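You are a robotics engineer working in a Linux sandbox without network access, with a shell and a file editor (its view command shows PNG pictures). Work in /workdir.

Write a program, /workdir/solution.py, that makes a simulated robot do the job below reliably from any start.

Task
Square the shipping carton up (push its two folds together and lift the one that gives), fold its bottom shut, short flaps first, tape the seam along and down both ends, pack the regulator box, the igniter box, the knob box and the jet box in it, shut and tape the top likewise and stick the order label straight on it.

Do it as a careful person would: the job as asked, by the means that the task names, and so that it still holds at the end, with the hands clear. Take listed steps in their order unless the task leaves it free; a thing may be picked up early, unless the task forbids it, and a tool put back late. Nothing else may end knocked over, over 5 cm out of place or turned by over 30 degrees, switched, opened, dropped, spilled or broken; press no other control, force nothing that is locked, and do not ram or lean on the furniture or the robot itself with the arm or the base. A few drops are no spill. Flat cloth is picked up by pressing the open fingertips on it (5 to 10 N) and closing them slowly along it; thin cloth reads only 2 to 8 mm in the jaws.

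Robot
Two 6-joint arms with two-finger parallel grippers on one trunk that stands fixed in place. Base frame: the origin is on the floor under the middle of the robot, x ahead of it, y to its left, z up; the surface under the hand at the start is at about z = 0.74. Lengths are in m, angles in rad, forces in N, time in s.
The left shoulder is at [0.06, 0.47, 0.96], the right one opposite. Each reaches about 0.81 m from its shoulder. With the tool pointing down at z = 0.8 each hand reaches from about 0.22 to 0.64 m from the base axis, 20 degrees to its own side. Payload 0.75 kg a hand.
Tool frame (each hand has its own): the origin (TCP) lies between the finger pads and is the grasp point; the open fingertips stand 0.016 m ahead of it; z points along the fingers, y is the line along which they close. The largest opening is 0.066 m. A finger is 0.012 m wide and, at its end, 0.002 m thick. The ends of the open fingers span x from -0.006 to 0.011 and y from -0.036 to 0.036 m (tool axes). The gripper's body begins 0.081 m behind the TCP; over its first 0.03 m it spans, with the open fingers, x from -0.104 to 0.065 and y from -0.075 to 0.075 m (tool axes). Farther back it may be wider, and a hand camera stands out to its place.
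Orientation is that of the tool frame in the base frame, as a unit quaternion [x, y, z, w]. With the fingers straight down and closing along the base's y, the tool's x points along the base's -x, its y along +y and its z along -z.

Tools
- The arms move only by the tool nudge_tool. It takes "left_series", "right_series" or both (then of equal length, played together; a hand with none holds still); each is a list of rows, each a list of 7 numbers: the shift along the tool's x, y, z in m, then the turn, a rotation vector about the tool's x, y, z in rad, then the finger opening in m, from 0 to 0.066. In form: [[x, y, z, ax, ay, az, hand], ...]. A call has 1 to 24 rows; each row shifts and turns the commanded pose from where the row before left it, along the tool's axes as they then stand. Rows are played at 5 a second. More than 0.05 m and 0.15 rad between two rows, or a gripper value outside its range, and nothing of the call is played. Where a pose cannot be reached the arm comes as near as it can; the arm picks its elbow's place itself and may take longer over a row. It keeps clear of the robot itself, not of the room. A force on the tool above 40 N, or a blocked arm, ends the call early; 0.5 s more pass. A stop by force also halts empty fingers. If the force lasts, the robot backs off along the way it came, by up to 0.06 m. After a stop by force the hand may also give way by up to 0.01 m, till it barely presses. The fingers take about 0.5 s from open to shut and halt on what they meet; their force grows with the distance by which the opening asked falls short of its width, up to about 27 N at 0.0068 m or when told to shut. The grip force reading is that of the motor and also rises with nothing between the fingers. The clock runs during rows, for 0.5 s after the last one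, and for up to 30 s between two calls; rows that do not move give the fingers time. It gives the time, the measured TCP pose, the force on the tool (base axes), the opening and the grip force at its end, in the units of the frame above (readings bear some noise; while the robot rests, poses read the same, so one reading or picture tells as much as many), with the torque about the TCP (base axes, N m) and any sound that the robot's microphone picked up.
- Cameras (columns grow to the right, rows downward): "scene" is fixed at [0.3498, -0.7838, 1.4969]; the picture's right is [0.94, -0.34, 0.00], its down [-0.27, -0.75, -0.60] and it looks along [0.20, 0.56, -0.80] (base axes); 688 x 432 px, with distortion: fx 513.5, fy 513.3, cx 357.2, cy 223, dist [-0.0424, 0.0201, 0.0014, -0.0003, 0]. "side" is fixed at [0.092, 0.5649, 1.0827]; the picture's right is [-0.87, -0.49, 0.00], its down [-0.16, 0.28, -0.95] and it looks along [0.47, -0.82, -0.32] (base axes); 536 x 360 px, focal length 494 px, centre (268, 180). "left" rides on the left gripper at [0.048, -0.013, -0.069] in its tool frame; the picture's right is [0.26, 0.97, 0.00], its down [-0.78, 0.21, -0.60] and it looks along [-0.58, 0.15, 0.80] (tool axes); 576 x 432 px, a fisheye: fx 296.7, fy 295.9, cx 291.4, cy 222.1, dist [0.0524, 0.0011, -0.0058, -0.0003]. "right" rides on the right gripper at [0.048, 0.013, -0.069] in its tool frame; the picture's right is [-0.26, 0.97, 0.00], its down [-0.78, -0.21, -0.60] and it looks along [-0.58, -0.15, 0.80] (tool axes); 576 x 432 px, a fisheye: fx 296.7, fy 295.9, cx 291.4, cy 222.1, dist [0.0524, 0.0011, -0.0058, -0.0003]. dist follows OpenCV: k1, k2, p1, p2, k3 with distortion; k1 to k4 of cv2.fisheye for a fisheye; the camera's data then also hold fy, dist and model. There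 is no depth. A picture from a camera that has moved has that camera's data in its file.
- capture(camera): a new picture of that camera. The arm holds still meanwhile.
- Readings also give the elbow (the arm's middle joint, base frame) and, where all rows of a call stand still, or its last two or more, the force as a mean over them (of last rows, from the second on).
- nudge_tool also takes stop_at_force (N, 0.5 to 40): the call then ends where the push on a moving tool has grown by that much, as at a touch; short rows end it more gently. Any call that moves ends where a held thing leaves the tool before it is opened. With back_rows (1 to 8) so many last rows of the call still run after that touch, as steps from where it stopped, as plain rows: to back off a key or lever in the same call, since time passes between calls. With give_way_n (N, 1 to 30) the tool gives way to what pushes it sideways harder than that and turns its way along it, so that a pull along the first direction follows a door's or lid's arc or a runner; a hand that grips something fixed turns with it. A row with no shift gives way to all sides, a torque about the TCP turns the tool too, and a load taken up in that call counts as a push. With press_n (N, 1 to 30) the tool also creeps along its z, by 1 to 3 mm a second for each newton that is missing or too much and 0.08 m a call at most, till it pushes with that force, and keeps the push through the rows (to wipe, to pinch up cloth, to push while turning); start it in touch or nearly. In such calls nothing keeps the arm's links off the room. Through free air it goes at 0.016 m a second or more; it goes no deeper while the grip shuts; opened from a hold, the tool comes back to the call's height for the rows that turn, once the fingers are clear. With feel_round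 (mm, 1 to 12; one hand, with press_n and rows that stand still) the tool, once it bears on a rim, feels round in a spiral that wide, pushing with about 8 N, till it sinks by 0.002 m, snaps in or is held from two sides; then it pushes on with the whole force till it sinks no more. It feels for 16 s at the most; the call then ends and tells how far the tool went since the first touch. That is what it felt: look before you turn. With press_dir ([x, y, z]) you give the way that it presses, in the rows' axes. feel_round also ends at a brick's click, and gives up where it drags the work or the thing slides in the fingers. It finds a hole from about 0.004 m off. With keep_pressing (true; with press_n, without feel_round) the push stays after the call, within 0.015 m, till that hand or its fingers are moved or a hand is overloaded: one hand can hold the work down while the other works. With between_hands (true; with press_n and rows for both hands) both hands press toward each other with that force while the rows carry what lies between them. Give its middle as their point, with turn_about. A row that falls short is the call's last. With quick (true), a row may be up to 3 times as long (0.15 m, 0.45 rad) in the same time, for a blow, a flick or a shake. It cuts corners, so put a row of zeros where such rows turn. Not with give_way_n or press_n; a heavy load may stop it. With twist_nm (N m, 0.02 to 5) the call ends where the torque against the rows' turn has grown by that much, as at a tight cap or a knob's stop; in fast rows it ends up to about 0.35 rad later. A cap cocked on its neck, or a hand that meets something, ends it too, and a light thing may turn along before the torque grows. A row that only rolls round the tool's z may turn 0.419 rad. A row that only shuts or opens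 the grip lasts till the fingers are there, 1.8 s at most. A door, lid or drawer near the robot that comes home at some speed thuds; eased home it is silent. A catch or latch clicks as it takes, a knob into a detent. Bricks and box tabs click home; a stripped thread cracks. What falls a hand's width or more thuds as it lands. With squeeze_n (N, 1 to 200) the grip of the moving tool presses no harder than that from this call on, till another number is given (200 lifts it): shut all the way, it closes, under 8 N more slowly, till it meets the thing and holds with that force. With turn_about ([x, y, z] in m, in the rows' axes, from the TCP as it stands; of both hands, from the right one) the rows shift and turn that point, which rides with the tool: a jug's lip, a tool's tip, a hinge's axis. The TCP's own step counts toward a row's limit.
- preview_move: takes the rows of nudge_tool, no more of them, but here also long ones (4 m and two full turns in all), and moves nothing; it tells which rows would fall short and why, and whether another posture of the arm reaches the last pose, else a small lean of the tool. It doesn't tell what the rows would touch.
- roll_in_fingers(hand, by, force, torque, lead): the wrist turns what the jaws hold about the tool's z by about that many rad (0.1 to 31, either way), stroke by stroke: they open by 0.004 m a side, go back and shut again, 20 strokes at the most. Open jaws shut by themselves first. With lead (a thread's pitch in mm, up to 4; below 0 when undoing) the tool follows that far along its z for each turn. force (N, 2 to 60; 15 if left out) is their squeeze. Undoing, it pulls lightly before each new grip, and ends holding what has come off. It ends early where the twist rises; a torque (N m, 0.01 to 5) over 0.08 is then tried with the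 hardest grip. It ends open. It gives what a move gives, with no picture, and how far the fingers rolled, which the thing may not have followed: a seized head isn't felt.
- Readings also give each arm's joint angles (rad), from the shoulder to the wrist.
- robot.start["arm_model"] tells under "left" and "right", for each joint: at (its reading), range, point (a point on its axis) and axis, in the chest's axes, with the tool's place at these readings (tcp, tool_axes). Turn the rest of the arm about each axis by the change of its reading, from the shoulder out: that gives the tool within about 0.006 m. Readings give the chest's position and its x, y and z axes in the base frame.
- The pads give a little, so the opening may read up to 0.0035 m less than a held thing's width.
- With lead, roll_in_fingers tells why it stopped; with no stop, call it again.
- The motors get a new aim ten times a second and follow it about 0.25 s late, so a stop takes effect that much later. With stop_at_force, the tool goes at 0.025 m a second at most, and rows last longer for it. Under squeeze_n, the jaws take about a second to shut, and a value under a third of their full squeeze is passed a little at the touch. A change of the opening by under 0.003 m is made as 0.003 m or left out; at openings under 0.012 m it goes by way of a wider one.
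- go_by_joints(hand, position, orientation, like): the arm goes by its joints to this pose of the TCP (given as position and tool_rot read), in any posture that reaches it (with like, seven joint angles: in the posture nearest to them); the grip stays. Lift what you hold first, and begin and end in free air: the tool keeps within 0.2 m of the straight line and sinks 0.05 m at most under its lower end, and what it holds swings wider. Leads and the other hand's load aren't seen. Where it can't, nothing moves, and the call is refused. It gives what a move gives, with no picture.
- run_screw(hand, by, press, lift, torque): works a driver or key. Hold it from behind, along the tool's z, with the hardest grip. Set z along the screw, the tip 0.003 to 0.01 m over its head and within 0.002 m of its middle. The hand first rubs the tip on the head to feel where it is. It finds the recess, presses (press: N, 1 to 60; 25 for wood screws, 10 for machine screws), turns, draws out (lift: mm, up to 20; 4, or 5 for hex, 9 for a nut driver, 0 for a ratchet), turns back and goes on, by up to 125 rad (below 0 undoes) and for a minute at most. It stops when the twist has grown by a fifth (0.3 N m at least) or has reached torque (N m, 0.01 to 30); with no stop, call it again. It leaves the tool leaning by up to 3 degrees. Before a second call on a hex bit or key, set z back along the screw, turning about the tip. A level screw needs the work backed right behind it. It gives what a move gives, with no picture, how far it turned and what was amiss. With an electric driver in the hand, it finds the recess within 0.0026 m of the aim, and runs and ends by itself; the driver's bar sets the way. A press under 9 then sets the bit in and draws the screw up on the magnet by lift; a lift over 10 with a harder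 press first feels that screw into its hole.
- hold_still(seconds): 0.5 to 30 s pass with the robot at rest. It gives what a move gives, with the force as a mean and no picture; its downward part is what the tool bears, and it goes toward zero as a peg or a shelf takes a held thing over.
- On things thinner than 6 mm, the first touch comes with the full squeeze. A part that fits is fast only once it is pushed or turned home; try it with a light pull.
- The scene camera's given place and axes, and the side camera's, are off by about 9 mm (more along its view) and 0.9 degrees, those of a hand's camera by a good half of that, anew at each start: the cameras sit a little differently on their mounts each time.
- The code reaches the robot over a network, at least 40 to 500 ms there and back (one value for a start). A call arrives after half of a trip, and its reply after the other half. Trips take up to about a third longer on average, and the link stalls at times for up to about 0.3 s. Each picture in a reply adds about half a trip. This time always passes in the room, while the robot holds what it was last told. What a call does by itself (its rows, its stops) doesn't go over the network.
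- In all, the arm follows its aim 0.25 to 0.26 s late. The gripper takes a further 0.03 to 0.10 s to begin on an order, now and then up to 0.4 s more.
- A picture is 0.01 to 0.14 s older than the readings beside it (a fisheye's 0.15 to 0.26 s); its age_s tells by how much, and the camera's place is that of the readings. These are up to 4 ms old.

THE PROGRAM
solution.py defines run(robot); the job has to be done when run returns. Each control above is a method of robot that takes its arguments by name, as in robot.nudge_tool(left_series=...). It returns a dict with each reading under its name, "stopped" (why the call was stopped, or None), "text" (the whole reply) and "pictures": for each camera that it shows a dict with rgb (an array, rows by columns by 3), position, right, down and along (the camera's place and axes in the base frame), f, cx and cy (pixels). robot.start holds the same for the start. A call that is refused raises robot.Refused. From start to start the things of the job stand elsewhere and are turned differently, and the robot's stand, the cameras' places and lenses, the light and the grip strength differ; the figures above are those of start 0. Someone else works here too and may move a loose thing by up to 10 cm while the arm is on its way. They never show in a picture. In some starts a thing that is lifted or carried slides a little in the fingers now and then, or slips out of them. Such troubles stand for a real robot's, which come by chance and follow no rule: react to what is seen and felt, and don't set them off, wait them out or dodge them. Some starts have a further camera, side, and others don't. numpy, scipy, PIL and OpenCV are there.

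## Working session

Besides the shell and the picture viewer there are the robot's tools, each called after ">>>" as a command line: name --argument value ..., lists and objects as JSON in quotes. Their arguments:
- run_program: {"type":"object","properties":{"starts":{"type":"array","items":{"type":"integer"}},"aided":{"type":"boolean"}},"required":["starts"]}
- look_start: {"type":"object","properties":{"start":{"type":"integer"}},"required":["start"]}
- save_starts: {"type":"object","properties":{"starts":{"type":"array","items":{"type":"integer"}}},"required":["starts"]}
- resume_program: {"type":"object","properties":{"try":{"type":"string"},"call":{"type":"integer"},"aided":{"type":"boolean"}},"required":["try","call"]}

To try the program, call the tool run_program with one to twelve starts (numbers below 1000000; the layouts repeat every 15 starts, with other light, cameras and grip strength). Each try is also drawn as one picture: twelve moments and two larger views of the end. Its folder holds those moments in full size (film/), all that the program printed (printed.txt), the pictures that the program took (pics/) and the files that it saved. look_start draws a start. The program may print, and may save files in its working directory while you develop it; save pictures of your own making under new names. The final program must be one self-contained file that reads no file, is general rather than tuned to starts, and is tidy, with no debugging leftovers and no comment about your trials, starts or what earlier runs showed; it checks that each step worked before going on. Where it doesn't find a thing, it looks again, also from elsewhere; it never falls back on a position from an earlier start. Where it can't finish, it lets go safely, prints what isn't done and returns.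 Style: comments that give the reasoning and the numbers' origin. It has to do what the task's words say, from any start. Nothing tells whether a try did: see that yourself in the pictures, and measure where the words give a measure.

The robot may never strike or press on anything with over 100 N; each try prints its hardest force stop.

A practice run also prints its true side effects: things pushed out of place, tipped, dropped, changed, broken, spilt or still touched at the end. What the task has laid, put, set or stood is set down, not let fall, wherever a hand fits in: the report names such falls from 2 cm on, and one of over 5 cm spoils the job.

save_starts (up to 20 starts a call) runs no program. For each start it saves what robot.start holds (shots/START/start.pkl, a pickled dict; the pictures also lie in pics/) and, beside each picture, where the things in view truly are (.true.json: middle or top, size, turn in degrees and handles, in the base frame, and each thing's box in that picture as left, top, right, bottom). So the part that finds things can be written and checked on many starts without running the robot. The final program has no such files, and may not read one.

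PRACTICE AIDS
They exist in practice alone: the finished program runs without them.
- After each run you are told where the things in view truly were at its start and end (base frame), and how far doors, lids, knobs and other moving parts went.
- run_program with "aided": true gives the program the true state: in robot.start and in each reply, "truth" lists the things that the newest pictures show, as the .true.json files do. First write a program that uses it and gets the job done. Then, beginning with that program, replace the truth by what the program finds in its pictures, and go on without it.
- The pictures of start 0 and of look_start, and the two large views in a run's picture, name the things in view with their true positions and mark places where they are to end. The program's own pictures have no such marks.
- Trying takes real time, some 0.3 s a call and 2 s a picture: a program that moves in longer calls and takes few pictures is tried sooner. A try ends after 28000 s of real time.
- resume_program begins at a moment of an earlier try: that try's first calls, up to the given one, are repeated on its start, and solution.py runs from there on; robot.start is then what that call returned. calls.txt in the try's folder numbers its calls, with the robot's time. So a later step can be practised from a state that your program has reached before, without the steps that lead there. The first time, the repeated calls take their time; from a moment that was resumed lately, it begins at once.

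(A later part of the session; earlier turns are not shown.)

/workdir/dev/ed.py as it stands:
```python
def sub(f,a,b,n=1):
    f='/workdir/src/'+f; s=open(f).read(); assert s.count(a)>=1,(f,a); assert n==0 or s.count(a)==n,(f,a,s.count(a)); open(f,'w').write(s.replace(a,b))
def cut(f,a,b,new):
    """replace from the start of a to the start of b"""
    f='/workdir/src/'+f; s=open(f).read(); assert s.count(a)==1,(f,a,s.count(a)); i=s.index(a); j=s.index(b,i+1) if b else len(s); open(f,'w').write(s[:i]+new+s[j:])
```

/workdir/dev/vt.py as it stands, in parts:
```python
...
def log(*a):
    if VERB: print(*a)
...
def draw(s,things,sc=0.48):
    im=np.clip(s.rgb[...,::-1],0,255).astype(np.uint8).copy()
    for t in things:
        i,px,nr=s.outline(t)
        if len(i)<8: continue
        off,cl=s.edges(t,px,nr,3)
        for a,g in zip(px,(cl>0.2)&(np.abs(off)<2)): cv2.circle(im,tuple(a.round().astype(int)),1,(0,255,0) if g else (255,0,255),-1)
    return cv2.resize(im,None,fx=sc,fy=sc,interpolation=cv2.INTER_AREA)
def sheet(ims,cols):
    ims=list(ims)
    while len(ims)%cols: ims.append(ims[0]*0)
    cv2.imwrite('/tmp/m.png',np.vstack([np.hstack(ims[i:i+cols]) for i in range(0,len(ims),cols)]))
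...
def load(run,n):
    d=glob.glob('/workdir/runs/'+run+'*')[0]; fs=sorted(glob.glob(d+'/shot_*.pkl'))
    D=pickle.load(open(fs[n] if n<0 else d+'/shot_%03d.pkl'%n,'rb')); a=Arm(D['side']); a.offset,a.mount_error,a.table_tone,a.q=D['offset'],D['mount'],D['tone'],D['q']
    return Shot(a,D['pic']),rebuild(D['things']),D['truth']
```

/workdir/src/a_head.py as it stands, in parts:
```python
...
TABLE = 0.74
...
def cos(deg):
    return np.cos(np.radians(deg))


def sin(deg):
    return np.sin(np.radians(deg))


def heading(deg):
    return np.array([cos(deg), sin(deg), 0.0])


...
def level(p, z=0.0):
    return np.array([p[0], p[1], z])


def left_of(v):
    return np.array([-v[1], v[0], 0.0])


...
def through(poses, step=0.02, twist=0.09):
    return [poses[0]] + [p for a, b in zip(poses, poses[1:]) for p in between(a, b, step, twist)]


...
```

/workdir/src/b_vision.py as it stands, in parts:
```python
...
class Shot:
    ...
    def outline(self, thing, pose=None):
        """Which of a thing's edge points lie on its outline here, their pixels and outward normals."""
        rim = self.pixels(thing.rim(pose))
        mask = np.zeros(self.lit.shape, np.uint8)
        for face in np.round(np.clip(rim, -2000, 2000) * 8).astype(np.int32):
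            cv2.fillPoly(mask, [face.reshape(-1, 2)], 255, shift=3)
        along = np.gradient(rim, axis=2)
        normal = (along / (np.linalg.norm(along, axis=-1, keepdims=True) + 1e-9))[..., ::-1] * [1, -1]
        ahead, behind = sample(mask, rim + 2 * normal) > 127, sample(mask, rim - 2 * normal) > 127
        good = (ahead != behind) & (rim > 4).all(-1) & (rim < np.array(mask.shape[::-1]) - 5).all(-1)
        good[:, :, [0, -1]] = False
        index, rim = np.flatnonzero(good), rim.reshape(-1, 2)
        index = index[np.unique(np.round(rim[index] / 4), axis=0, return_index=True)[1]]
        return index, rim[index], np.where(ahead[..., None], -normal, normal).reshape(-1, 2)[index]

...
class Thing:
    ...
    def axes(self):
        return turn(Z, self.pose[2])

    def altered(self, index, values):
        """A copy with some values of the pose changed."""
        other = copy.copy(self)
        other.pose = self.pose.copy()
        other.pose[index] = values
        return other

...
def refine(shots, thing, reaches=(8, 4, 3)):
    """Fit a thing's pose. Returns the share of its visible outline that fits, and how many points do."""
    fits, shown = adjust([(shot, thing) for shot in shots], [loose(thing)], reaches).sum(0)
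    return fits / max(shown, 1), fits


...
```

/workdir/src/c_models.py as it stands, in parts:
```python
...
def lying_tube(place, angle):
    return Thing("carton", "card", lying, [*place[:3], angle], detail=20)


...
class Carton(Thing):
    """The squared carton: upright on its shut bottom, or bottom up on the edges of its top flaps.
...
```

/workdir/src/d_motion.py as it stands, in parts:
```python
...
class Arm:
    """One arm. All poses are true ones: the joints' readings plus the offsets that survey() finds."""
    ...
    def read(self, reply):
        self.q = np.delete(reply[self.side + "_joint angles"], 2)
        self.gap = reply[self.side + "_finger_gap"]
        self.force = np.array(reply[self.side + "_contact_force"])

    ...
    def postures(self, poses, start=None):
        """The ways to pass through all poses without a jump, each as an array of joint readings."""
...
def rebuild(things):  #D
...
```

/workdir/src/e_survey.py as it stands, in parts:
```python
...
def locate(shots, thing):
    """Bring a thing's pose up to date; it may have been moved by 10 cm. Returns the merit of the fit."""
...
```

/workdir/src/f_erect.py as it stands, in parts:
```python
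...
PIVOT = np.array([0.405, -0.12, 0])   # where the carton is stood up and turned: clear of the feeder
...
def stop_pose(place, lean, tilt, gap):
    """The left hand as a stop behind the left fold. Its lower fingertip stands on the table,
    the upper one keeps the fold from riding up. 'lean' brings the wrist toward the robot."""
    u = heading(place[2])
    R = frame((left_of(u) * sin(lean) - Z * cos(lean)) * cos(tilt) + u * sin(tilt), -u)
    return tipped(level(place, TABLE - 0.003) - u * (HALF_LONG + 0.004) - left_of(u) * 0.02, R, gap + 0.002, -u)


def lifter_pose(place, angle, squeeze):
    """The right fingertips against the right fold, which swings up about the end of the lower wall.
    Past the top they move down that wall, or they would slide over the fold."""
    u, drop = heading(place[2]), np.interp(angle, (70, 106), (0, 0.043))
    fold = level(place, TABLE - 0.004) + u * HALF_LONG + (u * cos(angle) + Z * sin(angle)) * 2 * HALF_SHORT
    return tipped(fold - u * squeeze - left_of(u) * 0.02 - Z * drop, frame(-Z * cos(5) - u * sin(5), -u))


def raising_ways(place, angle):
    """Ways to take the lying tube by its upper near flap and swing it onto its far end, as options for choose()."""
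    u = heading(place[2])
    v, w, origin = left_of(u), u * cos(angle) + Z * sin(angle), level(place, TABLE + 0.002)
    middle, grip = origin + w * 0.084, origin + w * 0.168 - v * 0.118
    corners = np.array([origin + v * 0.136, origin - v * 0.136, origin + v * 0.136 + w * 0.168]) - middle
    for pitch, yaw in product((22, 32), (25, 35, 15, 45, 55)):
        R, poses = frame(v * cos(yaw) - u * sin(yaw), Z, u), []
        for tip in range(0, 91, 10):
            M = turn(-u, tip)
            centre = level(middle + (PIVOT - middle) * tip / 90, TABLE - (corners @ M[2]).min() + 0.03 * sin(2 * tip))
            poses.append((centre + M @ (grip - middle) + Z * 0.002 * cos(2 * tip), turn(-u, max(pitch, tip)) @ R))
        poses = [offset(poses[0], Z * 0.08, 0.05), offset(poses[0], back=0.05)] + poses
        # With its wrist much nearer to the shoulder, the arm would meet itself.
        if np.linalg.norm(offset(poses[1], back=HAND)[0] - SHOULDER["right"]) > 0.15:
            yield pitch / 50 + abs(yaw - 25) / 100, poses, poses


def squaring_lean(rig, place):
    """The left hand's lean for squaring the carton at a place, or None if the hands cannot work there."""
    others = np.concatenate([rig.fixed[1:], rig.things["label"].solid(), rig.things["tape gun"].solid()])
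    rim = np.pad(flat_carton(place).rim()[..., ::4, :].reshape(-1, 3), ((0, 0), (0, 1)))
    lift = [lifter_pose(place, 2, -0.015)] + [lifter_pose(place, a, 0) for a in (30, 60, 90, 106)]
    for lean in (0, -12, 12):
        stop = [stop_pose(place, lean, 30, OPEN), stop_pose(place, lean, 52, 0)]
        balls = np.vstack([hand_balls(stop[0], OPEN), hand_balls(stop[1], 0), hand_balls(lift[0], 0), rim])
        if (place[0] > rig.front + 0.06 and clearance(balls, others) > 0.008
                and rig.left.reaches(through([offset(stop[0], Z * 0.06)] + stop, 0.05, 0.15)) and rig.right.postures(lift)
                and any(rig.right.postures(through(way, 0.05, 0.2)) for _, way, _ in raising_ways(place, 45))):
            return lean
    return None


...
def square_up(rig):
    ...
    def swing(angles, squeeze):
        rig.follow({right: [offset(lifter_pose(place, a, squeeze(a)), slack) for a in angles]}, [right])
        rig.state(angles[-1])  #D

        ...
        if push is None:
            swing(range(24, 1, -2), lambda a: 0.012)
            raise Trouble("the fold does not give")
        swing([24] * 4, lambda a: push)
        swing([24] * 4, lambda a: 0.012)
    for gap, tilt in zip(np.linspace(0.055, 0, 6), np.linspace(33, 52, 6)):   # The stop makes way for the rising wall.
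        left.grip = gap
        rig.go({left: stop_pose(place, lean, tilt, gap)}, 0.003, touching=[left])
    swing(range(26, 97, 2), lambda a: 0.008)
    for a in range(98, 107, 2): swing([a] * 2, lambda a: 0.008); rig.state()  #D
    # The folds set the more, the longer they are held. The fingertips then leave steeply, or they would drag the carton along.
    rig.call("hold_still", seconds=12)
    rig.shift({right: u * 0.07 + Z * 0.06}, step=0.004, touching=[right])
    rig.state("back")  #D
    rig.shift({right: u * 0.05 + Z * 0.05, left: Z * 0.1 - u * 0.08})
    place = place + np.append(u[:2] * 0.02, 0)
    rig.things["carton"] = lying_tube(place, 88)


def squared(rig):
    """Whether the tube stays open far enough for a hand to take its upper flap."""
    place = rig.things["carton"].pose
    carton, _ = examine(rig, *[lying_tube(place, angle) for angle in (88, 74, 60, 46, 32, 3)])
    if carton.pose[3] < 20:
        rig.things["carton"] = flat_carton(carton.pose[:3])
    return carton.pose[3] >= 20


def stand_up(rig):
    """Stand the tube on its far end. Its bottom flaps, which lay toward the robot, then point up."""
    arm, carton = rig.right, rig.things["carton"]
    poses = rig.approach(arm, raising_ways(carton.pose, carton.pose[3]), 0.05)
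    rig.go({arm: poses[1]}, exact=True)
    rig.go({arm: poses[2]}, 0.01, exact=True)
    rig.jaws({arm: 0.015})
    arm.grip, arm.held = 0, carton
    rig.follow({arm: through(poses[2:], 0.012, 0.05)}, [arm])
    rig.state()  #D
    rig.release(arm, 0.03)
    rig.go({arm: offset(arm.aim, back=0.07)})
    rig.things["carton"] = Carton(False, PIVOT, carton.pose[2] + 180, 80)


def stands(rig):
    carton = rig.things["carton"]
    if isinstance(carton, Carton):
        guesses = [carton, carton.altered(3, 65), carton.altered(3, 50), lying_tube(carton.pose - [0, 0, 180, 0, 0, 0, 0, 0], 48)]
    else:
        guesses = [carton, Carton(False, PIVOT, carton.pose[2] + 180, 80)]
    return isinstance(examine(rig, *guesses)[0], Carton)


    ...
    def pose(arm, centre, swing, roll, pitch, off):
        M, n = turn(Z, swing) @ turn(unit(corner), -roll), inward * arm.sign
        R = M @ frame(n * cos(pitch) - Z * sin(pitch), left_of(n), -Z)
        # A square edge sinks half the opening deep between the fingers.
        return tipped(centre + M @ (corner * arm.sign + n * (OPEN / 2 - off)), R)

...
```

```bash
cd /workdir && python3 - <<'E'
exec(open('/workdir/dev/ed.py').read())
f='f_erect.py'
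cut(f,"    swing(range(26, 97, 2)","    # The folds set","    swing(range(26, 109, 2), lambda a: 0.008)\n")
sub(f,"np.interp(angle, (70, 106), (0, 0.043))","np.interp(angle, (70, 108), (0, 0.045))")
sub(f,"for a in (30, 60, 90, 106)]","for a in (30, 60, 90, 108)]")
sub(f,'''    place = place + np.append(u[:2] * 0.02, 0)
    rig.things["carton"] = lying_tube(place, 88)''','''    rig.things["carton"] = opened(place)''')
sub(f,"raising_ways(place, 45)","raising_ways(*np.split(opened(place).pose, [3]))")
sub(f,"def raising_ways(place, angle):",'''def opened(place):
    """The tube after squaring at a place. The stop has shoved its lower wall out by 3 cm."""
    return lying_tube(place + heading(place[2]) * 0.03, 90)


def raising_ways(tube):''')
sub(f,'''    u = heading(place[2])
    v, w, origin = left_of(u), u * cos(angle) + Z * sin(angle), level(place, TABLE + 0.002)''','''    u, angle = tube.axes[:, 0], tube.pose[3]
    v, w, origin = left_of(u), u * cos(angle) + Z * sin(angle), tube.centre + Z * 0.002''')
sub(f,"raising_ways(*np.split(opened(place).pose, [3]))","raising_ways(opened(place))")
sub(f,"raising_ways(carton.pose, carton.pose[3])","raising_ways(carton)")
sub(f,"for angle in (88, 74, 60, 46, 32, 3)","for angle in (90, 74, 58, 42, 3)")
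sub(f,"Carton(False, PIVOT, carton.pose[2] + 180, 80)","Carton(False, PIVOT, carton.pose[2] + 180)",2)
sub(f,"guesses = [carton, carton.altered(3, 65), carton.altered(3, 50), lying_tube(carton.pose - [0, 0, 180, 0, 0, 0, 0, 0], 48)]","guesses = [carton, carton.altered(3, 75), carton.altered(3, 60), lying_tube(carton.pose[:3] - [0, 0, 180], 90)]")
E
dev/cfg None 99 dev/gs.py; ls runs/093_start8/ | head -30; cat dev/ss.py
```

```text
calls.txt
film
film.png
log.txt
pics
printed.txt
shot_020.pkl
shot_021.pkl
shot_022.pkl
shot_023.pkl
shot_024.pkl
shot_025.pkl
shot_026.pkl
solution.py
state_2.pkl
state_3.pkl
state_4.pkl
"""ss.py RUN scale cols n n n : montage of stored shots"""
import sys,glob,pickle,cv2,numpy as np
d=glob.glob('/workdir/runs/'+sys.argv[1]+'*')[0]; sc=float(sys.argv[2]); cols=int(sys.argv[3]); fs=sorted(glob.glob(d+'/shot_*.pkl'))
ims=[cv2.resize(pickle.load(open(fs[int(n)] if int(n)<0 else d+'/shot_%03d.pkl'%int(n),'rb'))['pic']['rgb'][...,::-1].astype(np.uint8),None,fx=sc,fy=sc,interpolation=cv2.INTER_AREA) for n in sys.argv[4:]]
while len(ims)%cols: ims.append(ims[0]*0)
cv2.imwrite('/tmp/m.png',np.vstack([np.hstack(ims[i:i+cols]) for i in range(0,len(ims),cols)]))
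```

```bash
cd /workdir && cat > dev/sf.py <<'E'
"""show shots with the outline of a thing as saved in a state: RUN state thing scale cols n..."""
exec(open('/workdir/dev/vt.py').read())
run,st,name,sc,cols=sys.argv[1:6]
things=rebuild(pickle.load(open(f'/workdir/runs/{run}/state_{st}.pkl','rb'))[0])
sheet([draw(load(run,int(n))[0],[things[name]],float(sc)) for n in sys.argv[6:]],int(cols))
E
RUN=093_start8 dev/lg shot | tail -8; (time python3 dev/mk2.py 'range(15)' 4 'XXXX') 2>&1 | tail -24
```

```text
shot 20 right [0.46 0.34 1.44 0.08 1.57 -0.13]
shot 21 left [0.91 0.58 0.8 0.22 1.45 -0.13]
shot 22 right [-0.09 -0.01 1.79 0.64 1.61 -0.64]
shot 23 left [0.86 0.25 1.17 0.25 1.42 -0.18]
shot 24 right [0.2 -0.17 1.76 0.56 1.56 -0.57]
shot 25 left [0.84 0.13 1.34 0.26 1.39 -0.2]
shot 26 right [0.35 -0.18 1.75 0.52 1.5 -0.53]
layout 0 clock 334 cpu 49 tight: []
Mishap in 'stand it bottom up': the right hand cannot reach
again: stand it bottom up
Gave up: it did not work in 1 attempts. Not done: stand it bottom up; place it for taping; fold the short bottom flaps; shut and tape the bottom; turn the carton over; place it for packing; open its top wide; pack the regulator box; pack the igniter box; pack the knob box; pack the jet box; place it for taping again; fold the short top flaps; shut and tape the top; stick the label on
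layout 1 clock 242 cpu 3 tight: []
layout 2 clock 271 cpu 8 tight: []
layout 3 clock 270 cpu 6 tight: []
layout 4 clock 205 cpu 5 tight: []
layout 5 clock 355 cpu 8 tight: []
layout 6 clock 241 cpu 5 tight: []
layout 7 clock 267 cpu 5 tight: []
layout 8 clock 212 cpu 2 tight: []
layout 9 clock 235 cpu 6 tight: []
layout 10 clock 271 cpu 8 tight: []
layout 11 clock 421 cpu 14 tight: []
layout 12 clock 222 cpu 4 tight: []
layout 13 clock 258 cpu 11 tight: []
layout 14 clock 246 cpu 11 tight: []

real	2m26.413s
user	2m18.219s
sys	0m7.693s
```

```bash
cd /workdir && python3 dev/sf.py 093_start8 3 carton 0.8 2 23 24; cat > /tmp/t.py <<'E'
exec(open('/workdir/dev/vt.py').read())
r=Arm('right')
for yaw in (-100,-90,-80,-70):
    print(yaw)
    for x in np.arange(0.37,0.52,0.03):
        print('%.2f'%x,' '.join('%2d'%sum(bool(r.postures(through(w,0.03,0.15))) for _,w,_ in raising_ways(lying_tube((x,y,yaw),92))) for y in np.arange(-0.32,-0.02,0.025)))
E
python3 /tmp/t.py
```

```text
-100
0.37  0  0  0  0  0  0  0  0  0  0  0  2
0.40  0  0  0  0  0  0  0  0  0  0  0  0
0.43  0  0  0  0  0  0  0  0  0  0  0  0
0.46  0  0  0  2  2  0  0  0  0  0  0  0
0.49  1  3  3  2  4  2  0  0  0  0  0  0
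0.52  4  4  3  3  2  4  2  1  0  0  0  0
-90
0.37  0  0  0  0  0  0  0  0  2  0  0  0
0.40  0  0  0  0  0  0  0  0  0  2  0  0
0.43  0  0  0  0  0  1  2  2  1  0  1  0
0.46  2  2  1  3  3  3  2  2  2  1  1  1
0.49  5  4  5  5  6  4  3  2  2  2  2  1
0.52  6  6  6  5  4  6  4  3  3  2  2  2
-80
0.37  0  0  0  0  0  0  0  0  1  2  1  1
0.40  2  1  0  0  0  0  1  4  5  2  2  2
0.43  3  2  2  2  2  4  3  4  4  5  2  2
0.46  5  4  4  5  5  6  5  4  4  4  5  3
0.49  7  7  7  7  6  6  6  5  4  4  4  5
0.52  8  8  8  8  7  7  6  6  5  5  4  4
-70
0.37  2  2  2  2  1  1  1  2  3  4  4  4
0.40  4  4  3  3  3  3  3  6  5  5  4  4
0.43  6  5  5  5  5  6  6  6  6  6  5  5
0.46  7  7  7  7  7  7  8  7  6  6  6  5
0.49  8  8  8  8  8  8  8  8  7  6  6  8
0.52  8  8  8  8  8  8  8  8  8  7  7  6
```

View /tmp/m.png

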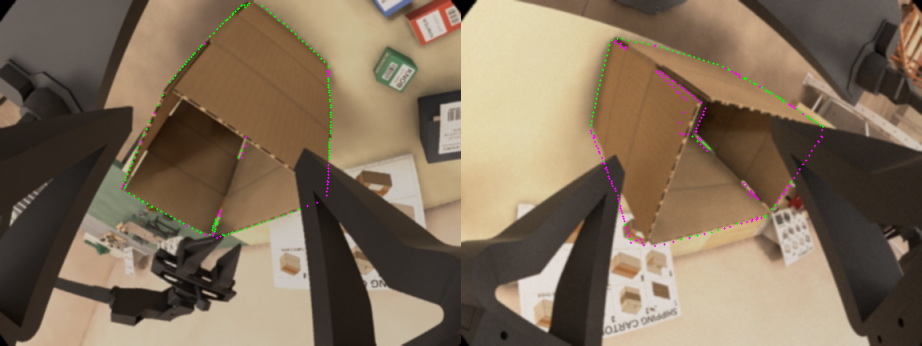

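```bash
cd /workdir && cat > /tmp/t.py <<'E'
exec(open('/workdir/dev/vt.py').read())
import re
def pairs(run):
    L=open(f'/workdir/runs/{run}/log.txt').read().split('\n'); last=[]; out=[]
    for i,l in enumerate(L):
        m=re.match(r'shot (\d+)',l)
        if m: last=(last+[int(m[1])])[-2:]
        if l.startswith('   >> truth'): out.append((tuple(last),l))
    return out
for run in sys.argv[1:]:
  for (a,b),l in pairs(run):
    s1,things,T=load(run,a); s2,things,T=load(run,b); c=things['carton']
    f=locate([s1,s2],c); r=refine([s1,s2],c); print(run,a,np.round(r,2),c.pose.round(3)[:4],c.pose[4:].round(),l[12:70])
E
python3 /tmp/t.py 093_start8 089_start13 081_start13 > /tmp/a.txt
python3 - <<'E'
exec(open('/workdir/dev/ed.py').read())
sub('b_vision.py',"        along = np.gradient(rim, axis=2)\n","        mask = cv2.morphologyEx(mask, cv2.MORPH_CLOSE, np.ones((9, 9)))   # The slots between flaps do not show.\n        along = np.gradient(rim, axis=2)\n")
sub('f_erect.py',"""                and any(rig.right.postures(through(way, 0.05, 0.2)) for _, way, _ in raising_ways(opened(place)))):""","""                and all(any(rig.right.postures(through(way, 0.03, 0.15)) for _, way, _ in raising_ways(opened(place + miss)))
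                        for miss in heading(place[2]) * [[0], [0.016], [-0.016]])):""")
E
python3 /tmp/t.py 093_start8 089_start13 081_start13 > /tmp/b.txt; paste -d'\n' /tmp/a.txt <(cut -c1-100 /tmp/b.txt) | cut -c10-
```

```text
8 21 [  0.82 292.  ] [  0.447  -0.2   -85.024  93.572] [] [0.447, -0.199, 0.742] -85.0 0 lw=94 rw=94
8 21 [  0.86 277.  ] [  0.447  -0.2   -85.197  93.187] [] [0.447, -0.199, 0.742] -85.0 0 lw
8 23 [  0.68 252.  ] [ 0.406 -0.118 95.602 89.763] [ 1.  2.  1. -7.] [0.317, -0.125, 0.876] -85.0 90 lw=90 rw=90
8 23 [  0.76 225.  ] [ 0.406 -0.118 95.536 89.6  ] [ 1.  2.  1. -7.] [0.317, -0.125, 0.876]
8 25 [  0.72 252.  ] [  0.393  -0.083 141.566  89.393] [ 1.  4. -1.  2.] [0.337, -0.15, 0.876] -38.0 90 lw=89 rw=89
8 25 [  0.78 246.  ] [  0.392  -0.083 141.527  89.373] [ 0.  4. -1.  2.] [0.337, -0.15, 0.8
13 26 [  0.84 331.  ] [  0.401  -0.094 140.612  76.891] [-1.  3.  1.  0.] [0.338, -0.152, 0.876] -40.0 90 lw=76 rw=76
13 26 [  0.9 294. ] [  0.401  -0.094 140.828  77.109] [0. 3. 1. 1.] [0.338, -0.152, 0.876] 
13 28 [  0.84 292.  ] [  0.397  -0.098 139.88   88.625] [ 2. 87.  1. 87.] [0.344, -0.169, 0.876] -40.0 90 lbf=99 lw=88 rbf=99 rw=88
13 28 [  0.85 289.  ] [  0.397  -0.097 139.85   88.656] [ 2. 87.  1. 87.] [0.344, -0.169, 0
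13 35 [  0.8 239. ] [  0.402  -0.096 139.624  87.729] [89. 90. 90. 88.] [0.349, -0.167, 0.876] -40.0 90 bbf=90 fbf=90 lbf=91 lw=88
13 35 [  0.84 239.  ] [  0.402  -0.096 139.624  87.842] [89. 90. 90. 88.] [0.349, -0.167, 0
13 39 [  0.77 218.  ] [ 0.41  -0.118 63.236 91.91 ] [ 1. -0.  2. -2.] [0.493, -0.161, 0.792] -117.0 90 bbf=90 lbf=91 lw=88 rbf=9
13 39 [  0.79 207.  ] [ 0.41  -0.118 63.274 91.967] [ 1. -1.  2. -2.] [0.493, -0.161, 0.792
13 41 [  0.83 252.  ] [  0.39   -0.035 141.399  92.869] [-2.  2.  0. -0.] [0.448, 0.028, 0.792] -39.0 90 bbf=90 lbf=91 lw=88 rw=88
13 41 [  0.82 237.  ] [  0.389  -0.035 141.379  92.9  ] [-1.  2.  0. -0.] [0.448, 0.028, 0.
13 43 [  0.75 277.  ] [  0.386  -0.039 139.437  92.875] [-25.   2. -24.  -0.] [0.447, 0.023, 0.792] -41.0 90 bbf=90 btf=-25 ftf=-26 lbf=
13 43 [  0.74 236.  ] [  0.386  -0.039 139.433  92.785] [-25.   2. -24.   0.] [0.447, 0.023
13 49 [  0.79 289.  ] [  0.386  -0.039 139.505  93.042] [-25.   1. -24.  -1.] [0.448, 0.022, 0.792] -41.0 90 bbf=90 btf=-25 ftf=-26 lbf=
13 49 [  0.78 247.  ] [  0.386  -0.039 139.493  93.087] [-25.   1. -24.  -1.] [0.448, 0.022
13 51 [  0.8 287. ] [  0.389  -0.083 142.077  92.978] [-24.   2. -24.  -0.] [0.447, -0.019, 0.792] -38.0 90 bbf=90 btf=-24 fbf=90 ftf=
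13 51 [  0.78 238.  ] [  0.39   -0.083 142.074  92.841] [-24.   1. -24.  -0.] [0.447, -0.01
13 53 [  0.79 267.  ] [  0.382  -0.081 140.199  93.069] [-25.  87. -24.  55.] [0.441, -0.018, 0.792] -40.0 90 bbf=90 btf=-24 fbf=90 ftf=
13 53 [  0.79 262.  ] [  0.382  -0.081 140.213  93.08 ] [-25.  87. -24.  55.] [0.441, -0.01
13 61 [  0.87 236.  ] [  0.388  -0.086 140.146  92.923] [96. 90. 91. 89.] [0.448, -0.024, 0.792] -40.0 90 bbf=90 btf=90 ftf=90 lbf=9
13 61 [  0.88 237.  ] [  0.388  -0.086 140.13   92.898] [96. 90. 91. 88.] [0.448, -0.024, 0
13 22 [  0.78 265.  ] [  0.427  -0.192 -85.057  45.751] [] [0.433, -0.202, 0.742] -86.0 0 lw=46 rw=46
13 22 [  0.82 250.  ] [  0.427  -0.192 -84.982  45.675] [] [0.433, -0.202, 0.742] -86.0 0 l
13 24 [  0.79 257.  ] [ 0.38  -0.184 95.906 85.338] [ 1. -0.  3. -1.] [0.3, -0.191, 0.876] -83.0 90 lw=84 rw=84
13 24 [  0.82 236.  ] [ 0.381 -0.184 96.727 84.914] [ 1. -1.  3. -2.] [0.3, -0.191, 0.876] 
13 26 [  0.89 341.  ] [  0.392  -0.038 140.803  83.106] [-1.  3. -0.  1.] [0.335, -0.104, 0.876] -39.0 90 lw=83 rw=83
13 26 [  0.89 277.  ] [  0.392  -0.038 140.884  82.941] [ 0.  3. -1.  1.] [0.335, -0.104, 0
13 28 [  0.85 292.  ] [  0.391  -0.041 141.085  88.376] [ 1. 87.  1. 87.] [0.339, -0.112, 0.876] -39.0 90 lbf=93 lw=88 rbf=93 rw=88
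13 28 [  0.87 297.  ] [  0.391  -0.04  141.094  88.395] [ 1. 87.  1. 87.] [0.339, -0.112, 0
13 33 [  0.78 232.  ] [  0.395  -0.043 143.486  87.999] [90. 90. 92. 89.] [0.347, -0.117, 0.876] -37.0 90 bbf=90 fbf=90 ftf=2 lbf=91
13 33 [  0.81 232.  ] [  0.395  -0.043 143.46   88.006] [90. 90. 92. 89.] [0.347, -0.117, 0
13 35 [  0.79 216.  ] [ 0.409 -0.12  63.243 92.045] [ 1. -0.  2. -1.] [0.493, -0.163, 0.792] -117.0 90 lbf=91 lw=88 rbf=92 rw=88
13 35 [  0.78 202.  ] [ 0.409 -0.12  63.299 92.028] [ 1.  0.  2. -2.] [0.493, -0.163, 0.792
13 37 [  0.86 253.  ] [  0.392  -0.032 141.284  92.645] [-1.  2. -1. -0.] [0.45, 0.031, 0.792] -39.0 90 bbf=90 lbf=91 lw=88 rw=88
13 37 [  0.86 239.  ] [  0.392  -0.032 141.141  92.424] [-1.  2. -0.  0.] [0.45, 0.031, 0.7
13 39 [  0.75 276.  ] [  0.388  -0.037 139.994  92.665] [-26.   1. -24.  -0.] [0.448, 0.025, 0.792] -41.0 90 bbf=90 btf=-25 ftf=-25 lbf=
13 39 [  0.73 232.  ] [  0.388  -0.037 140.01   92.635] [-26.   1. -24.   0.] [0.448, 0.025
```

```bash
cd /workdir && dev/cfg None 99 dev/gs.py; python3 dev/mk2.py '[1,12]' 4 'squaring' 2>&1 | tail
```

```text
   squaring at [  0.404  -0.049 -91.   ] None
   squaring at [  0.4    -0.055 -78.   ] 0
layout 1 clock 282 cpu 27 tight: []
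   squaring at [  0.383  -0.103 -81.   ] 0
layout 12 clock 222 cpu 4 tight: []
```

>>> run_program --starts '[0,3,12,1]' --aided true

```text
start 0: the program ran to its end; ended at 1697 s after 663 calls; force stops 0; side effects: none; picture: runs/094_start0/film.png
truly, at the start (base frame, m): shipping carton middle [0.57, -0.259, 0.742], turned -93.0 degrees; regulator box middle [0.443, 0.027, 0.759], turned 161.0 degrees; shipping carton inside top [0.526, -0.256, 0.828], turned -93.0 degrees; igniter box middle [0.352, 0.095, 0.755], turned -6.0 degrees; knob box middle [0.566, -0.071, 0.759], turned -98.0 degrees; jet box middle [0.452, 0.194, 0.753], turned 140.0 degrees; order label middle [0.542, 0.068, 0.815], turned -92.0 degrees; shipping carton left bottom flap middle [0.482, -0.219, 0.749], turned to 0.0 degrees (shut 90.0, open 0.0); shipping carton front bottom flap middle [0.476, -0.254, 0.742], turned to 0.0 degrees (shut 90.0, open 0.0); shipping carton left wall middle [0.572, -0.224, 0.749], turned to 2.0 degrees (shut 90.0, open 0.0); shipping carton back bottom flap middle [0.467, -0.423, 0.752], turned to 0.0 degrees (shut 90.0, open 0.0); label feeder middle [0.568, 0.068, 0.777], turned -92.0 degrees; shipping carton right bottom flap middle [0.469, -0.459, 0.745], turned to -0.0 degrees (shut 90.0, open 0.0); shipping carton back wall middle [0.561, -0.428, 0.752], turned to 178.0 degrees (shut 90.0, open 0.0); shipping carton left top flap middle [0.662, -0.229, 0.749], turned to 0.0 degrees (shut 90.0, open 0.0); shipping carton front top flap middle [0.664, -0.264, 0.742], turned to 0.0 degrees (shut 90.0, open 0.0)
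truly, at the end (base frame, m): shipping carton middle [0.324, -0.158, 0.876], turned -37.0 degrees; regulator box middle [0.37, 0.213, 0.759], turned 150.0 degrees; shipping carton inside top [0.376, -0.088, 0.921], turned -37.0 degrees; igniter box middle [0.536, 0.244, 0.755], turned -90.0 degrees; knob box middle [0.609, 0.185, 0.759], turned -119.0 degrees; jet box middle [0.452, 0.194, 0.753], turned 140.0 degrees; order label middle [0.542, 0.068, 0.815], turned -92.0 degrees; rack post middle [0.539, 0.393, 0.806], turned -90.0 degrees
truly, parts that move: shipping carton left bottom flap turns from 90 (shut) to 0 (open) degrees: 0 at the start, 0 to 166.9 on the way, 92.4 at the end; shipping carton front bottom flap turns from 90 (shut) to 0 (open) degrees: 0 at the start, -1.7 to 90.3 on the way, 89.7 at the end; shipping carton left wall turns from 90 (shut) to 0 (open) degrees: 2 at the start, 2 to 135 on the way, 87.7 at the end; shipping carton back bottom flap turns from 90 (shut) to 0 (open) degrees: 0 at the start, -1.5 to 90.4 on the way, 90.3 at the end; shipping carton right bottom flap turns from 90 (shut) to 0 (open) degrees: -0 at the start, -0 to 156.3 on the way, 90.1 at the end; shipping carton back wall turns from 90 (shut) to 0 (open) degrees: 178 at the start, 45 to 178 on the way, 92.3 at the end; shipping carton left top flap turns from 90 (shut) to 0 (open) degrees: 0 at the start, 0 to 0.3 on the way, 0.3 at the end; shipping carton front top flap turns from 90 (shut) to 0 (open) degrees: 0 at the start, -2.8 to 11.6 on the way, 8.6 at the end
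again: shut and tape the bottom
again: shut and tape the bottom
again: shut and tape the bottom
again: shut and tape the bottom
again: shut and tape the bottom
Gave up: it did not work in 5 attempts. Not done: shut and tape the bottom; turn the carton over; place it for packing; open its top wide; pack the regulator box; pack the igniter box; pack the knob box; pack the jet box; place it for taping again; fold the short top flaps; shut and tape the top; stick the label on

start 3: the program ran to its end; ended at 1553 s after 717 calls; force stops 1, the hardest at 40 N; side effects: none; picture: runs/094_start3/film.png
truly, at the start (base frame, m): shipping carton middle [0.454, -0.134, 0.742], turned -90.0 degrees; regulator box middle [0.306, 0.097, 0.759], turned -164.0 degrees; shipping carton inside top [0.409, -0.134, 0.828], turned -90.0 degrees; igniter box middle [0.399, 0.242, 0.755], turned -28.0 degrees; knob box middle [0.455, 0.037, 0.759], turned 141.0 degrees; jet box middle [0.523, 0.246, 0.753], turned -146.0 degrees; order label middle [0.574, 0.142, 0.815], turned -90.0 degrees; shipping carton front bottom flap middle [0.36, -0.134, 0.742], turned to 0.0 degrees (shut 90.0, open 0.0); shipping carton left bottom flap middle [0.364, -0.098, 0.749], turned to 0.0 degrees (shut 90.0, open 0.0); shipping carton back bottom flap middle [0.36, -0.303, 0.752], turned to 0.0 degrees (shut 90.0, open 0.0); shipping carton left wall middle [0.454, -0.098, 0.749], turned to 2.0 degrees (shut 90.0, open 0.0); shipping carton back wall middle [0.454, -0.303, 0.752], turned to 178.0 degrees (shut 90.0, open 0.0); shipping carton right bottom flap middle [0.364, -0.339, 0.745], turned to -0.0 degrees (shut 90.0, open 0.0); shipping carton right wall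 middle [0.454, -0.339, 0.745], turned to 2.0 degrees (shut 90.0, open 0.0); shipping carton front top flap middle [0.548, -0.134, 0.742], turned to 0.0 degrees (shut 90.0, open 0.0); shipping carton left top flap middle [0.544, -0.098, 0.749], turned to 0.0 degrees (shut 90.0, open 0.0)
truly, at the end (base frame, m): shipping carton middle [0.386, -0.168, 0.876], turned -37.0 degrees; regulator box middle [0.31, 0.182, 0.759], turned 0.0 degrees; shipping carton inside top [0.439, -0.099, 0.921], turned -37.0 degrees; igniter box middle [0.399, 0.242, 0.755], turned -28.0 degrees; knob box middle [0.46, 0.165, 0.759], turned -150.0 degrees; jet box middle [0.517, 0.242, 0.753], turned -90.0 degrees; order label middle [0.574, 0.142, 0.815], turned -90.0 degrees; rack post middle [0.489, 0.443, 0.806], turned -90.0 degrees; brass thumb nut middle [0.36, 0.493, 0.761], turned -90.0 degrees; brass thumb nut middle [0.416, 0.493, 0.761], turned -90.0 degrees; brass thumb nut middle [0.304, 0.493, 0.761], turned -90.0 degrees; short burner tube middle [0.39, 0.564, 0.749], turned -89.0 degrees; parts board middle [0.399, 0.469, 0.753], turned -90.0 degrees
truly, parts that move: shipping carton front bottom flap turns from 90 (shut) to 0 (open) degrees: 0 at the start, -2.6 to 90.3 on the way, 90.2 at the end; shipping carton left bottom flap turns from 90 (shut) to 0 (open) degrees: 0 at the start, 0 to 160.9 on the way, 91.4 at the end; shipping carton back bottom flap turns from 90 (shut) to 0 (open) degrees: 0 at the start, -0.7 to 90.4 on the way, 90.2 at the end; shipping carton left wall turns from 90 (shut) to 0 (open) degrees: 2 at the start, 2 to 135 on the way, 87.8 at the end; shipping carton back wall turns from 90 (shut) to 0 (open) degrees: 178 at the start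, 45 to 178 on the way, 92.2 at the end; shipping carton right bottom flap turns from 90 (shut) to 0 (open) degrees: -0 at the start, -0.5 to 157.9 on the way, 93.7 at the end; shipping carton right wall turns from 90 (shut) to 0 (open) degrees: 2 at the start, 2 to 135 on the way, 87.8 at the end; shipping carton front top flap turns from 90 (shut) to 0 (open) degrees: 0 at the start, -3.6 to 3.8 on the way, 3.5 at the end
Mishap in 'square the carton': stopped in row 4 (right hand): the arm was blocked (hand on something outside); the commanded pose is now the measured one
again: square the carton
Mishap in 'square the carton': stopped in row 4 (right hand): the arm was blocked (hand on something outside); the commanded pose is now the measured one
again: square the carton
Mishap in 'square the carton': stopped in row 4 (right hand): the arm was blocked (hand on something outside); the commanded pose is now the measured one
again: square the carton
again: fold the short bottom flaps
again: fold the short bottom flaps
again: shut and tape the bottom
again: shut and tape the bottom
again: shut and tape the bottom
Mishap in 'shut and tape the bottom': a hand cannot follow its path
again: shut and tape the bottom
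Mishap in 'shut and tape the bottom': the tape gun is not to be seen
again: shut and tape the bottom
Gave up: it did not work in 5 attempts. Not done: shut and tape the bottom; turn the carton over; place it for packing; open its top wide; pack the regulator box; pack the igniter box; pack the knob box; pack the jet box; place it for taping again; fold the short top flaps; shut and tape the top; stick the label on

start 12: the program ran to its end; ended at 981 s after 434 calls; force stops 0; side effects: none; picture: runs/094_start12/film.png
truly, at the start (base frame, m): shipping carton middle [0.383, -0.103, 0.742], turned -81.0 degrees; regulator box middle [0.384, 0.077, 0.759], turned -101.0 degrees; shipping carton inside top [0.339, -0.11, 0.828], turned -81.0 degrees; igniter box middle [0.414, 0.276, 0.755], turned -82.0 degrees; knob box middle [0.55, 0.029, 0.759], turned 5.0 degrees; jet box middle [0.409, 0.191, 0.753], turned -116.0 degrees; order label middle [0.572, 0.134, 0.815], turned -88.0 degrees; shipping carton left wall middle [0.377, -0.068, 0.749], turned to 2.0 degrees (shut 90.0, open 0.0); shipping carton left bottom flap middle [0.289, -0.082, 0.749], turned to 0.0 degrees (shut 90.0, open 0.0); shipping carton front bottom flap middle [0.29, -0.118, 0.742], turned to 0.0 degrees (shut 90.0, open 0.0); shipping carton left top flap middle [0.466, -0.054, 0.749], turned to 0.0 degrees (shut 90.0, open 0.0); shipping carton front top flap middle [0.476, -0.088, 0.742], turned to 0.0 degrees (shut 90.0, open 0.0); shipping carton back wall middle [0.41, -0.27, 0.752], turned to 178.0 degrees (shut 90.0, open 0.0); shipping carton back bottom flap middle [0.318, -0.285, 0.752], turned to 0.0 degrees (shut 90.0, open 0.0); shipping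 carton back top flap middle [0.503, -0.255, 0.752], turned to 0.0 degrees (shut 90.0, open 0.0); label feeder middle [0.598, 0.135, 0.777], turned -88.0 degrees
truly, at the end (base frame, m): shipping carton middle [0.291, -0.082, 0.876], turned -28.0 degrees; regulator box middle [0.326, 0.227, 0.759], turned 1.0 degrees; shipping carton inside top [0.333, -0.006, 0.921], turned -28.0 degrees; igniter box middle [0.414, 0.276, 0.755], turned -82.0 degrees; knob box middle [0.491, 0.169, 0.759], turned 0.0 degrees; jet box middle [0.411, 0.197, 0.753], turned 91.0 degrees; order label middle [0.572, 0.134, 0.815], turned -88.0 degrees; rack post middle [0.489, 0.493, 0.806], turned -90.0 degrees; rack post middle [0.489, 0.443, 0.806], turned -90.0 degrees; brass thumb nut middle [0.36, 0.493, 0.761], turned -90.0 degrees; brass thumb nut middle [0.416, 0.493, 0.761], turned -90.0 degrees; brass thumb nut middle [0.304, 0.493, 0.761], turned -90.0 degrees; short burner tube middle [0.39, 0.564, 0.749], turned -89.0 degrees; parts board middle [0.399, 0.469, 0.753], turned -90.0 degrees
truly, parts that move: shipping carton left wall turns from 90 (shut) to 0 (open) degrees: 2 at the start, 2 to 135 on the way, 87.7 at the end; shipping carton left bottom flap turns from 90 (shut) to 0 (open) degrees: 0 at the start, 0 to 160.2 on the way, 94.3 at the end; shipping carton front bottom flap turns from 90 (shut) to 0 (open) degrees: 0 at the start, -2.6 to 90.5 on the way, 53.5 at the end; shipping carton left top flap turns from 90 (shut) to 0 (open) degrees: 0 at the start, 0 to 0 on the way, 0 at the end; shipping carton front top flap turns from 90 (shut) to 0 (open) degrees: 0 at the start, -4.3 to 1.3 on the way, -0.3 at the end; shipping carton back wall turns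 from 90 (shut) to 0 (open) degrees: 178 at the start, 45 to 178 on the way, 92.3 at the end; shipping carton back bottom flap turns from 90 (shut) to 0 (open) degrees: 0 at the start, -2.6 to 90.5 on the way, 53.5 at the end; shipping carton back top flap turns from 90 (shut) to 0 (open) degrees: 0 at the start, -0.1 to 5.9 on the way, 1.3 at the end
again: fold the short bottom flaps
Mishap in 'shut and tape the bottom': the tape gun is not where it was
again: shut and tape the bottom
Mishap in 'shut and tape the bottom': the tape gun is not where it was
again: shut and tape the bottom
Mishap in 'shut and tape the bottom': the tape gun was not gripped
again: shut and tape the bottom
Mishap in 'shut and tape the bottom': the tape gun was not gripped
again: shut and tape the bottom
Mishap in 'shut and tape the bottom': the tape gun was not gripped
again: shut and tape the bottom
Gave up: it did not work in 5 attempts. Not done: shut and tape the bottom; turn the carton over; place it for packing; open its top wide; pack the regulator box; pack the igniter box; pack the knob box; pack the jet box; place it for taping again; fold the short top flaps; shut and tape the top; stick the label on

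start 1: the program ran to its end; ended at 1042 s after 494 calls; force stops 2, the hardest at 46 N; side effects: none; picture: runs/094_start1/film.png
truly, at the start (base frame, m): shipping carton middle [0.404, -0.049, 0.742], turned -91.0 degrees; regulator box middle [0.357, 0.283, 0.759], turned -21.0 degrees; shipping carton inside top [0.36, -0.048, 0.828], turned -91.0 degrees; igniter box middle [0.485, 0.325, 0.755], turned 178.0 degrees; knob box middle [0.428, 0.171, 0.759], turned 69.0 degrees; jet box middle [0.328, 0.143, 0.753], turned 31.0 degrees; order label middle [0.567, 0.304, 0.815], turned -99.0 degrees; shipping carton left bottom flap middle [0.315, -0.011, 0.749], turned to 0.0 degrees (shut 90.0, open 0.0); shipping carton front bottom flap middle [0.311, -0.046, 0.742], turned to 0.0 degrees (shut 90.0, open 0.0); shipping carton left wall middle [0.405, -0.013, 0.749], turned to 2.0 degrees (shut 90.0, open 0.0); shipping carton back bottom flap middle [0.307, -0.216, 0.752], turned to 0.0 degrees (shut 90.0, open 0.0); shipping carton left top flap middle [0.495, -0.016, 0.749], turned to 0.0 degrees (shut 90.0, open 0.0); shipping carton back wall middle [0.4, -0.218, 0.752], turned to 178.0 degrees (shut 90.0, open 0.0); shipping carton front top flap middle [0.498, -0.051, 0.742], turned to 0.0 degrees (shut 90.0, open 0.0); shipping carton right bottom flap middle [0.31, -0.251, 0.745], turned to -0.0 degrees (shut 90.0, open 0.0); shipping carton right wall middle [0.4, -0.254, 0.745], turned to 2.0 degrees (shut 90.0, open 0.0)
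truly, at the end (base frame, m): shipping carton middle [0.353, -0.13, 0.876], turned -38.0 degrees; regulator box middle [0.357, 0.283, 0.759], turned -21.0 degrees; shipping carton inside top [0.406, -0.061, 0.921], turned -38.0 degrees; igniter box middle [0.477, 0.327, 0.755], turned -150.0 degrees; knob box middle [0.462, 0.165, 0.759], turned 151.0 degrees; jet box middle [0.401, 0.195, 0.753], turned -29.0 degrees; order label middle [0.567, 0.304, 0.815], turned -99.0 degrees; rack post middle [0.489, 0.543, 0.806], turned -90.0 degrees
truly, parts that move: shipping carton left bottom flap turns from 90 (shut) to 0 (open) degrees: 0 at the start, 0 to 157.9 on the way, 91.6 at the end; shipping carton front bottom flap turns from 90 (shut) to 0 (open) degrees: 0 at the start, -2.5 to 90.4 on the way, 90.3 at the end; shipping carton left wall turns from 90 (shut) to 0 (open) degrees: 2 at the start, 2 to 135 on the way, 87.7 at the end; shipping carton back bottom flap turns from 90 (shut) to 0 (open) degrees: 0 at the start, -1.6 to 90.5 on the way, 90.3 at the end; shipping carton left top flap turns from 90 (shut) to 0 (open) degrees: 0 at the start, 0 to 0.2 on the way, 0.1 at the end; shipping carton back wall turns from 90 (shut) to 0 (open) degrees: 178 at the start, 45 to 178 on the way, 92.3 at the end; shipping carton front top flap turns from 90 (shut) to 0 (open) degrees: 0 at the start, -14.2 to 1.7 on the way, -0.4 at the end; shipping carton right bottom flap turns from 90 (shut) to 0 (open) degrees: -0 at the start, -0 to 159.3 on the way, 93.5 at the end
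again: shut and tape the bottom
Mishap in 'shut and tape the bottom': a hand cannot follow its path
again: shut and tape the bottom
Mishap in 'shut and tape the bottom': stopped in row 3 (left hand): the force on the tool passed its limit at 44 N (the readings are from after the stop); the commanded pose is now the measured one
again: shut and tape the bottom
Mishap in 'shut and tape the bottom': the tape gun is not to be seen
again: shut and tape the bottom
Mishap in 'shut and tape the bottom': the tape gun is not to be seen
again: shut and tape the bottom
Gave up: it did not work in 5 attempts. Not done: shut and tape the bottom; turn the carton over; place it for packing; open its top wide; pack the regulator box; pack the igniter box; pack the knob box; pack the jet box; place it for taping again; fold the short top flaps; shut and tape the top; stick the label on
```

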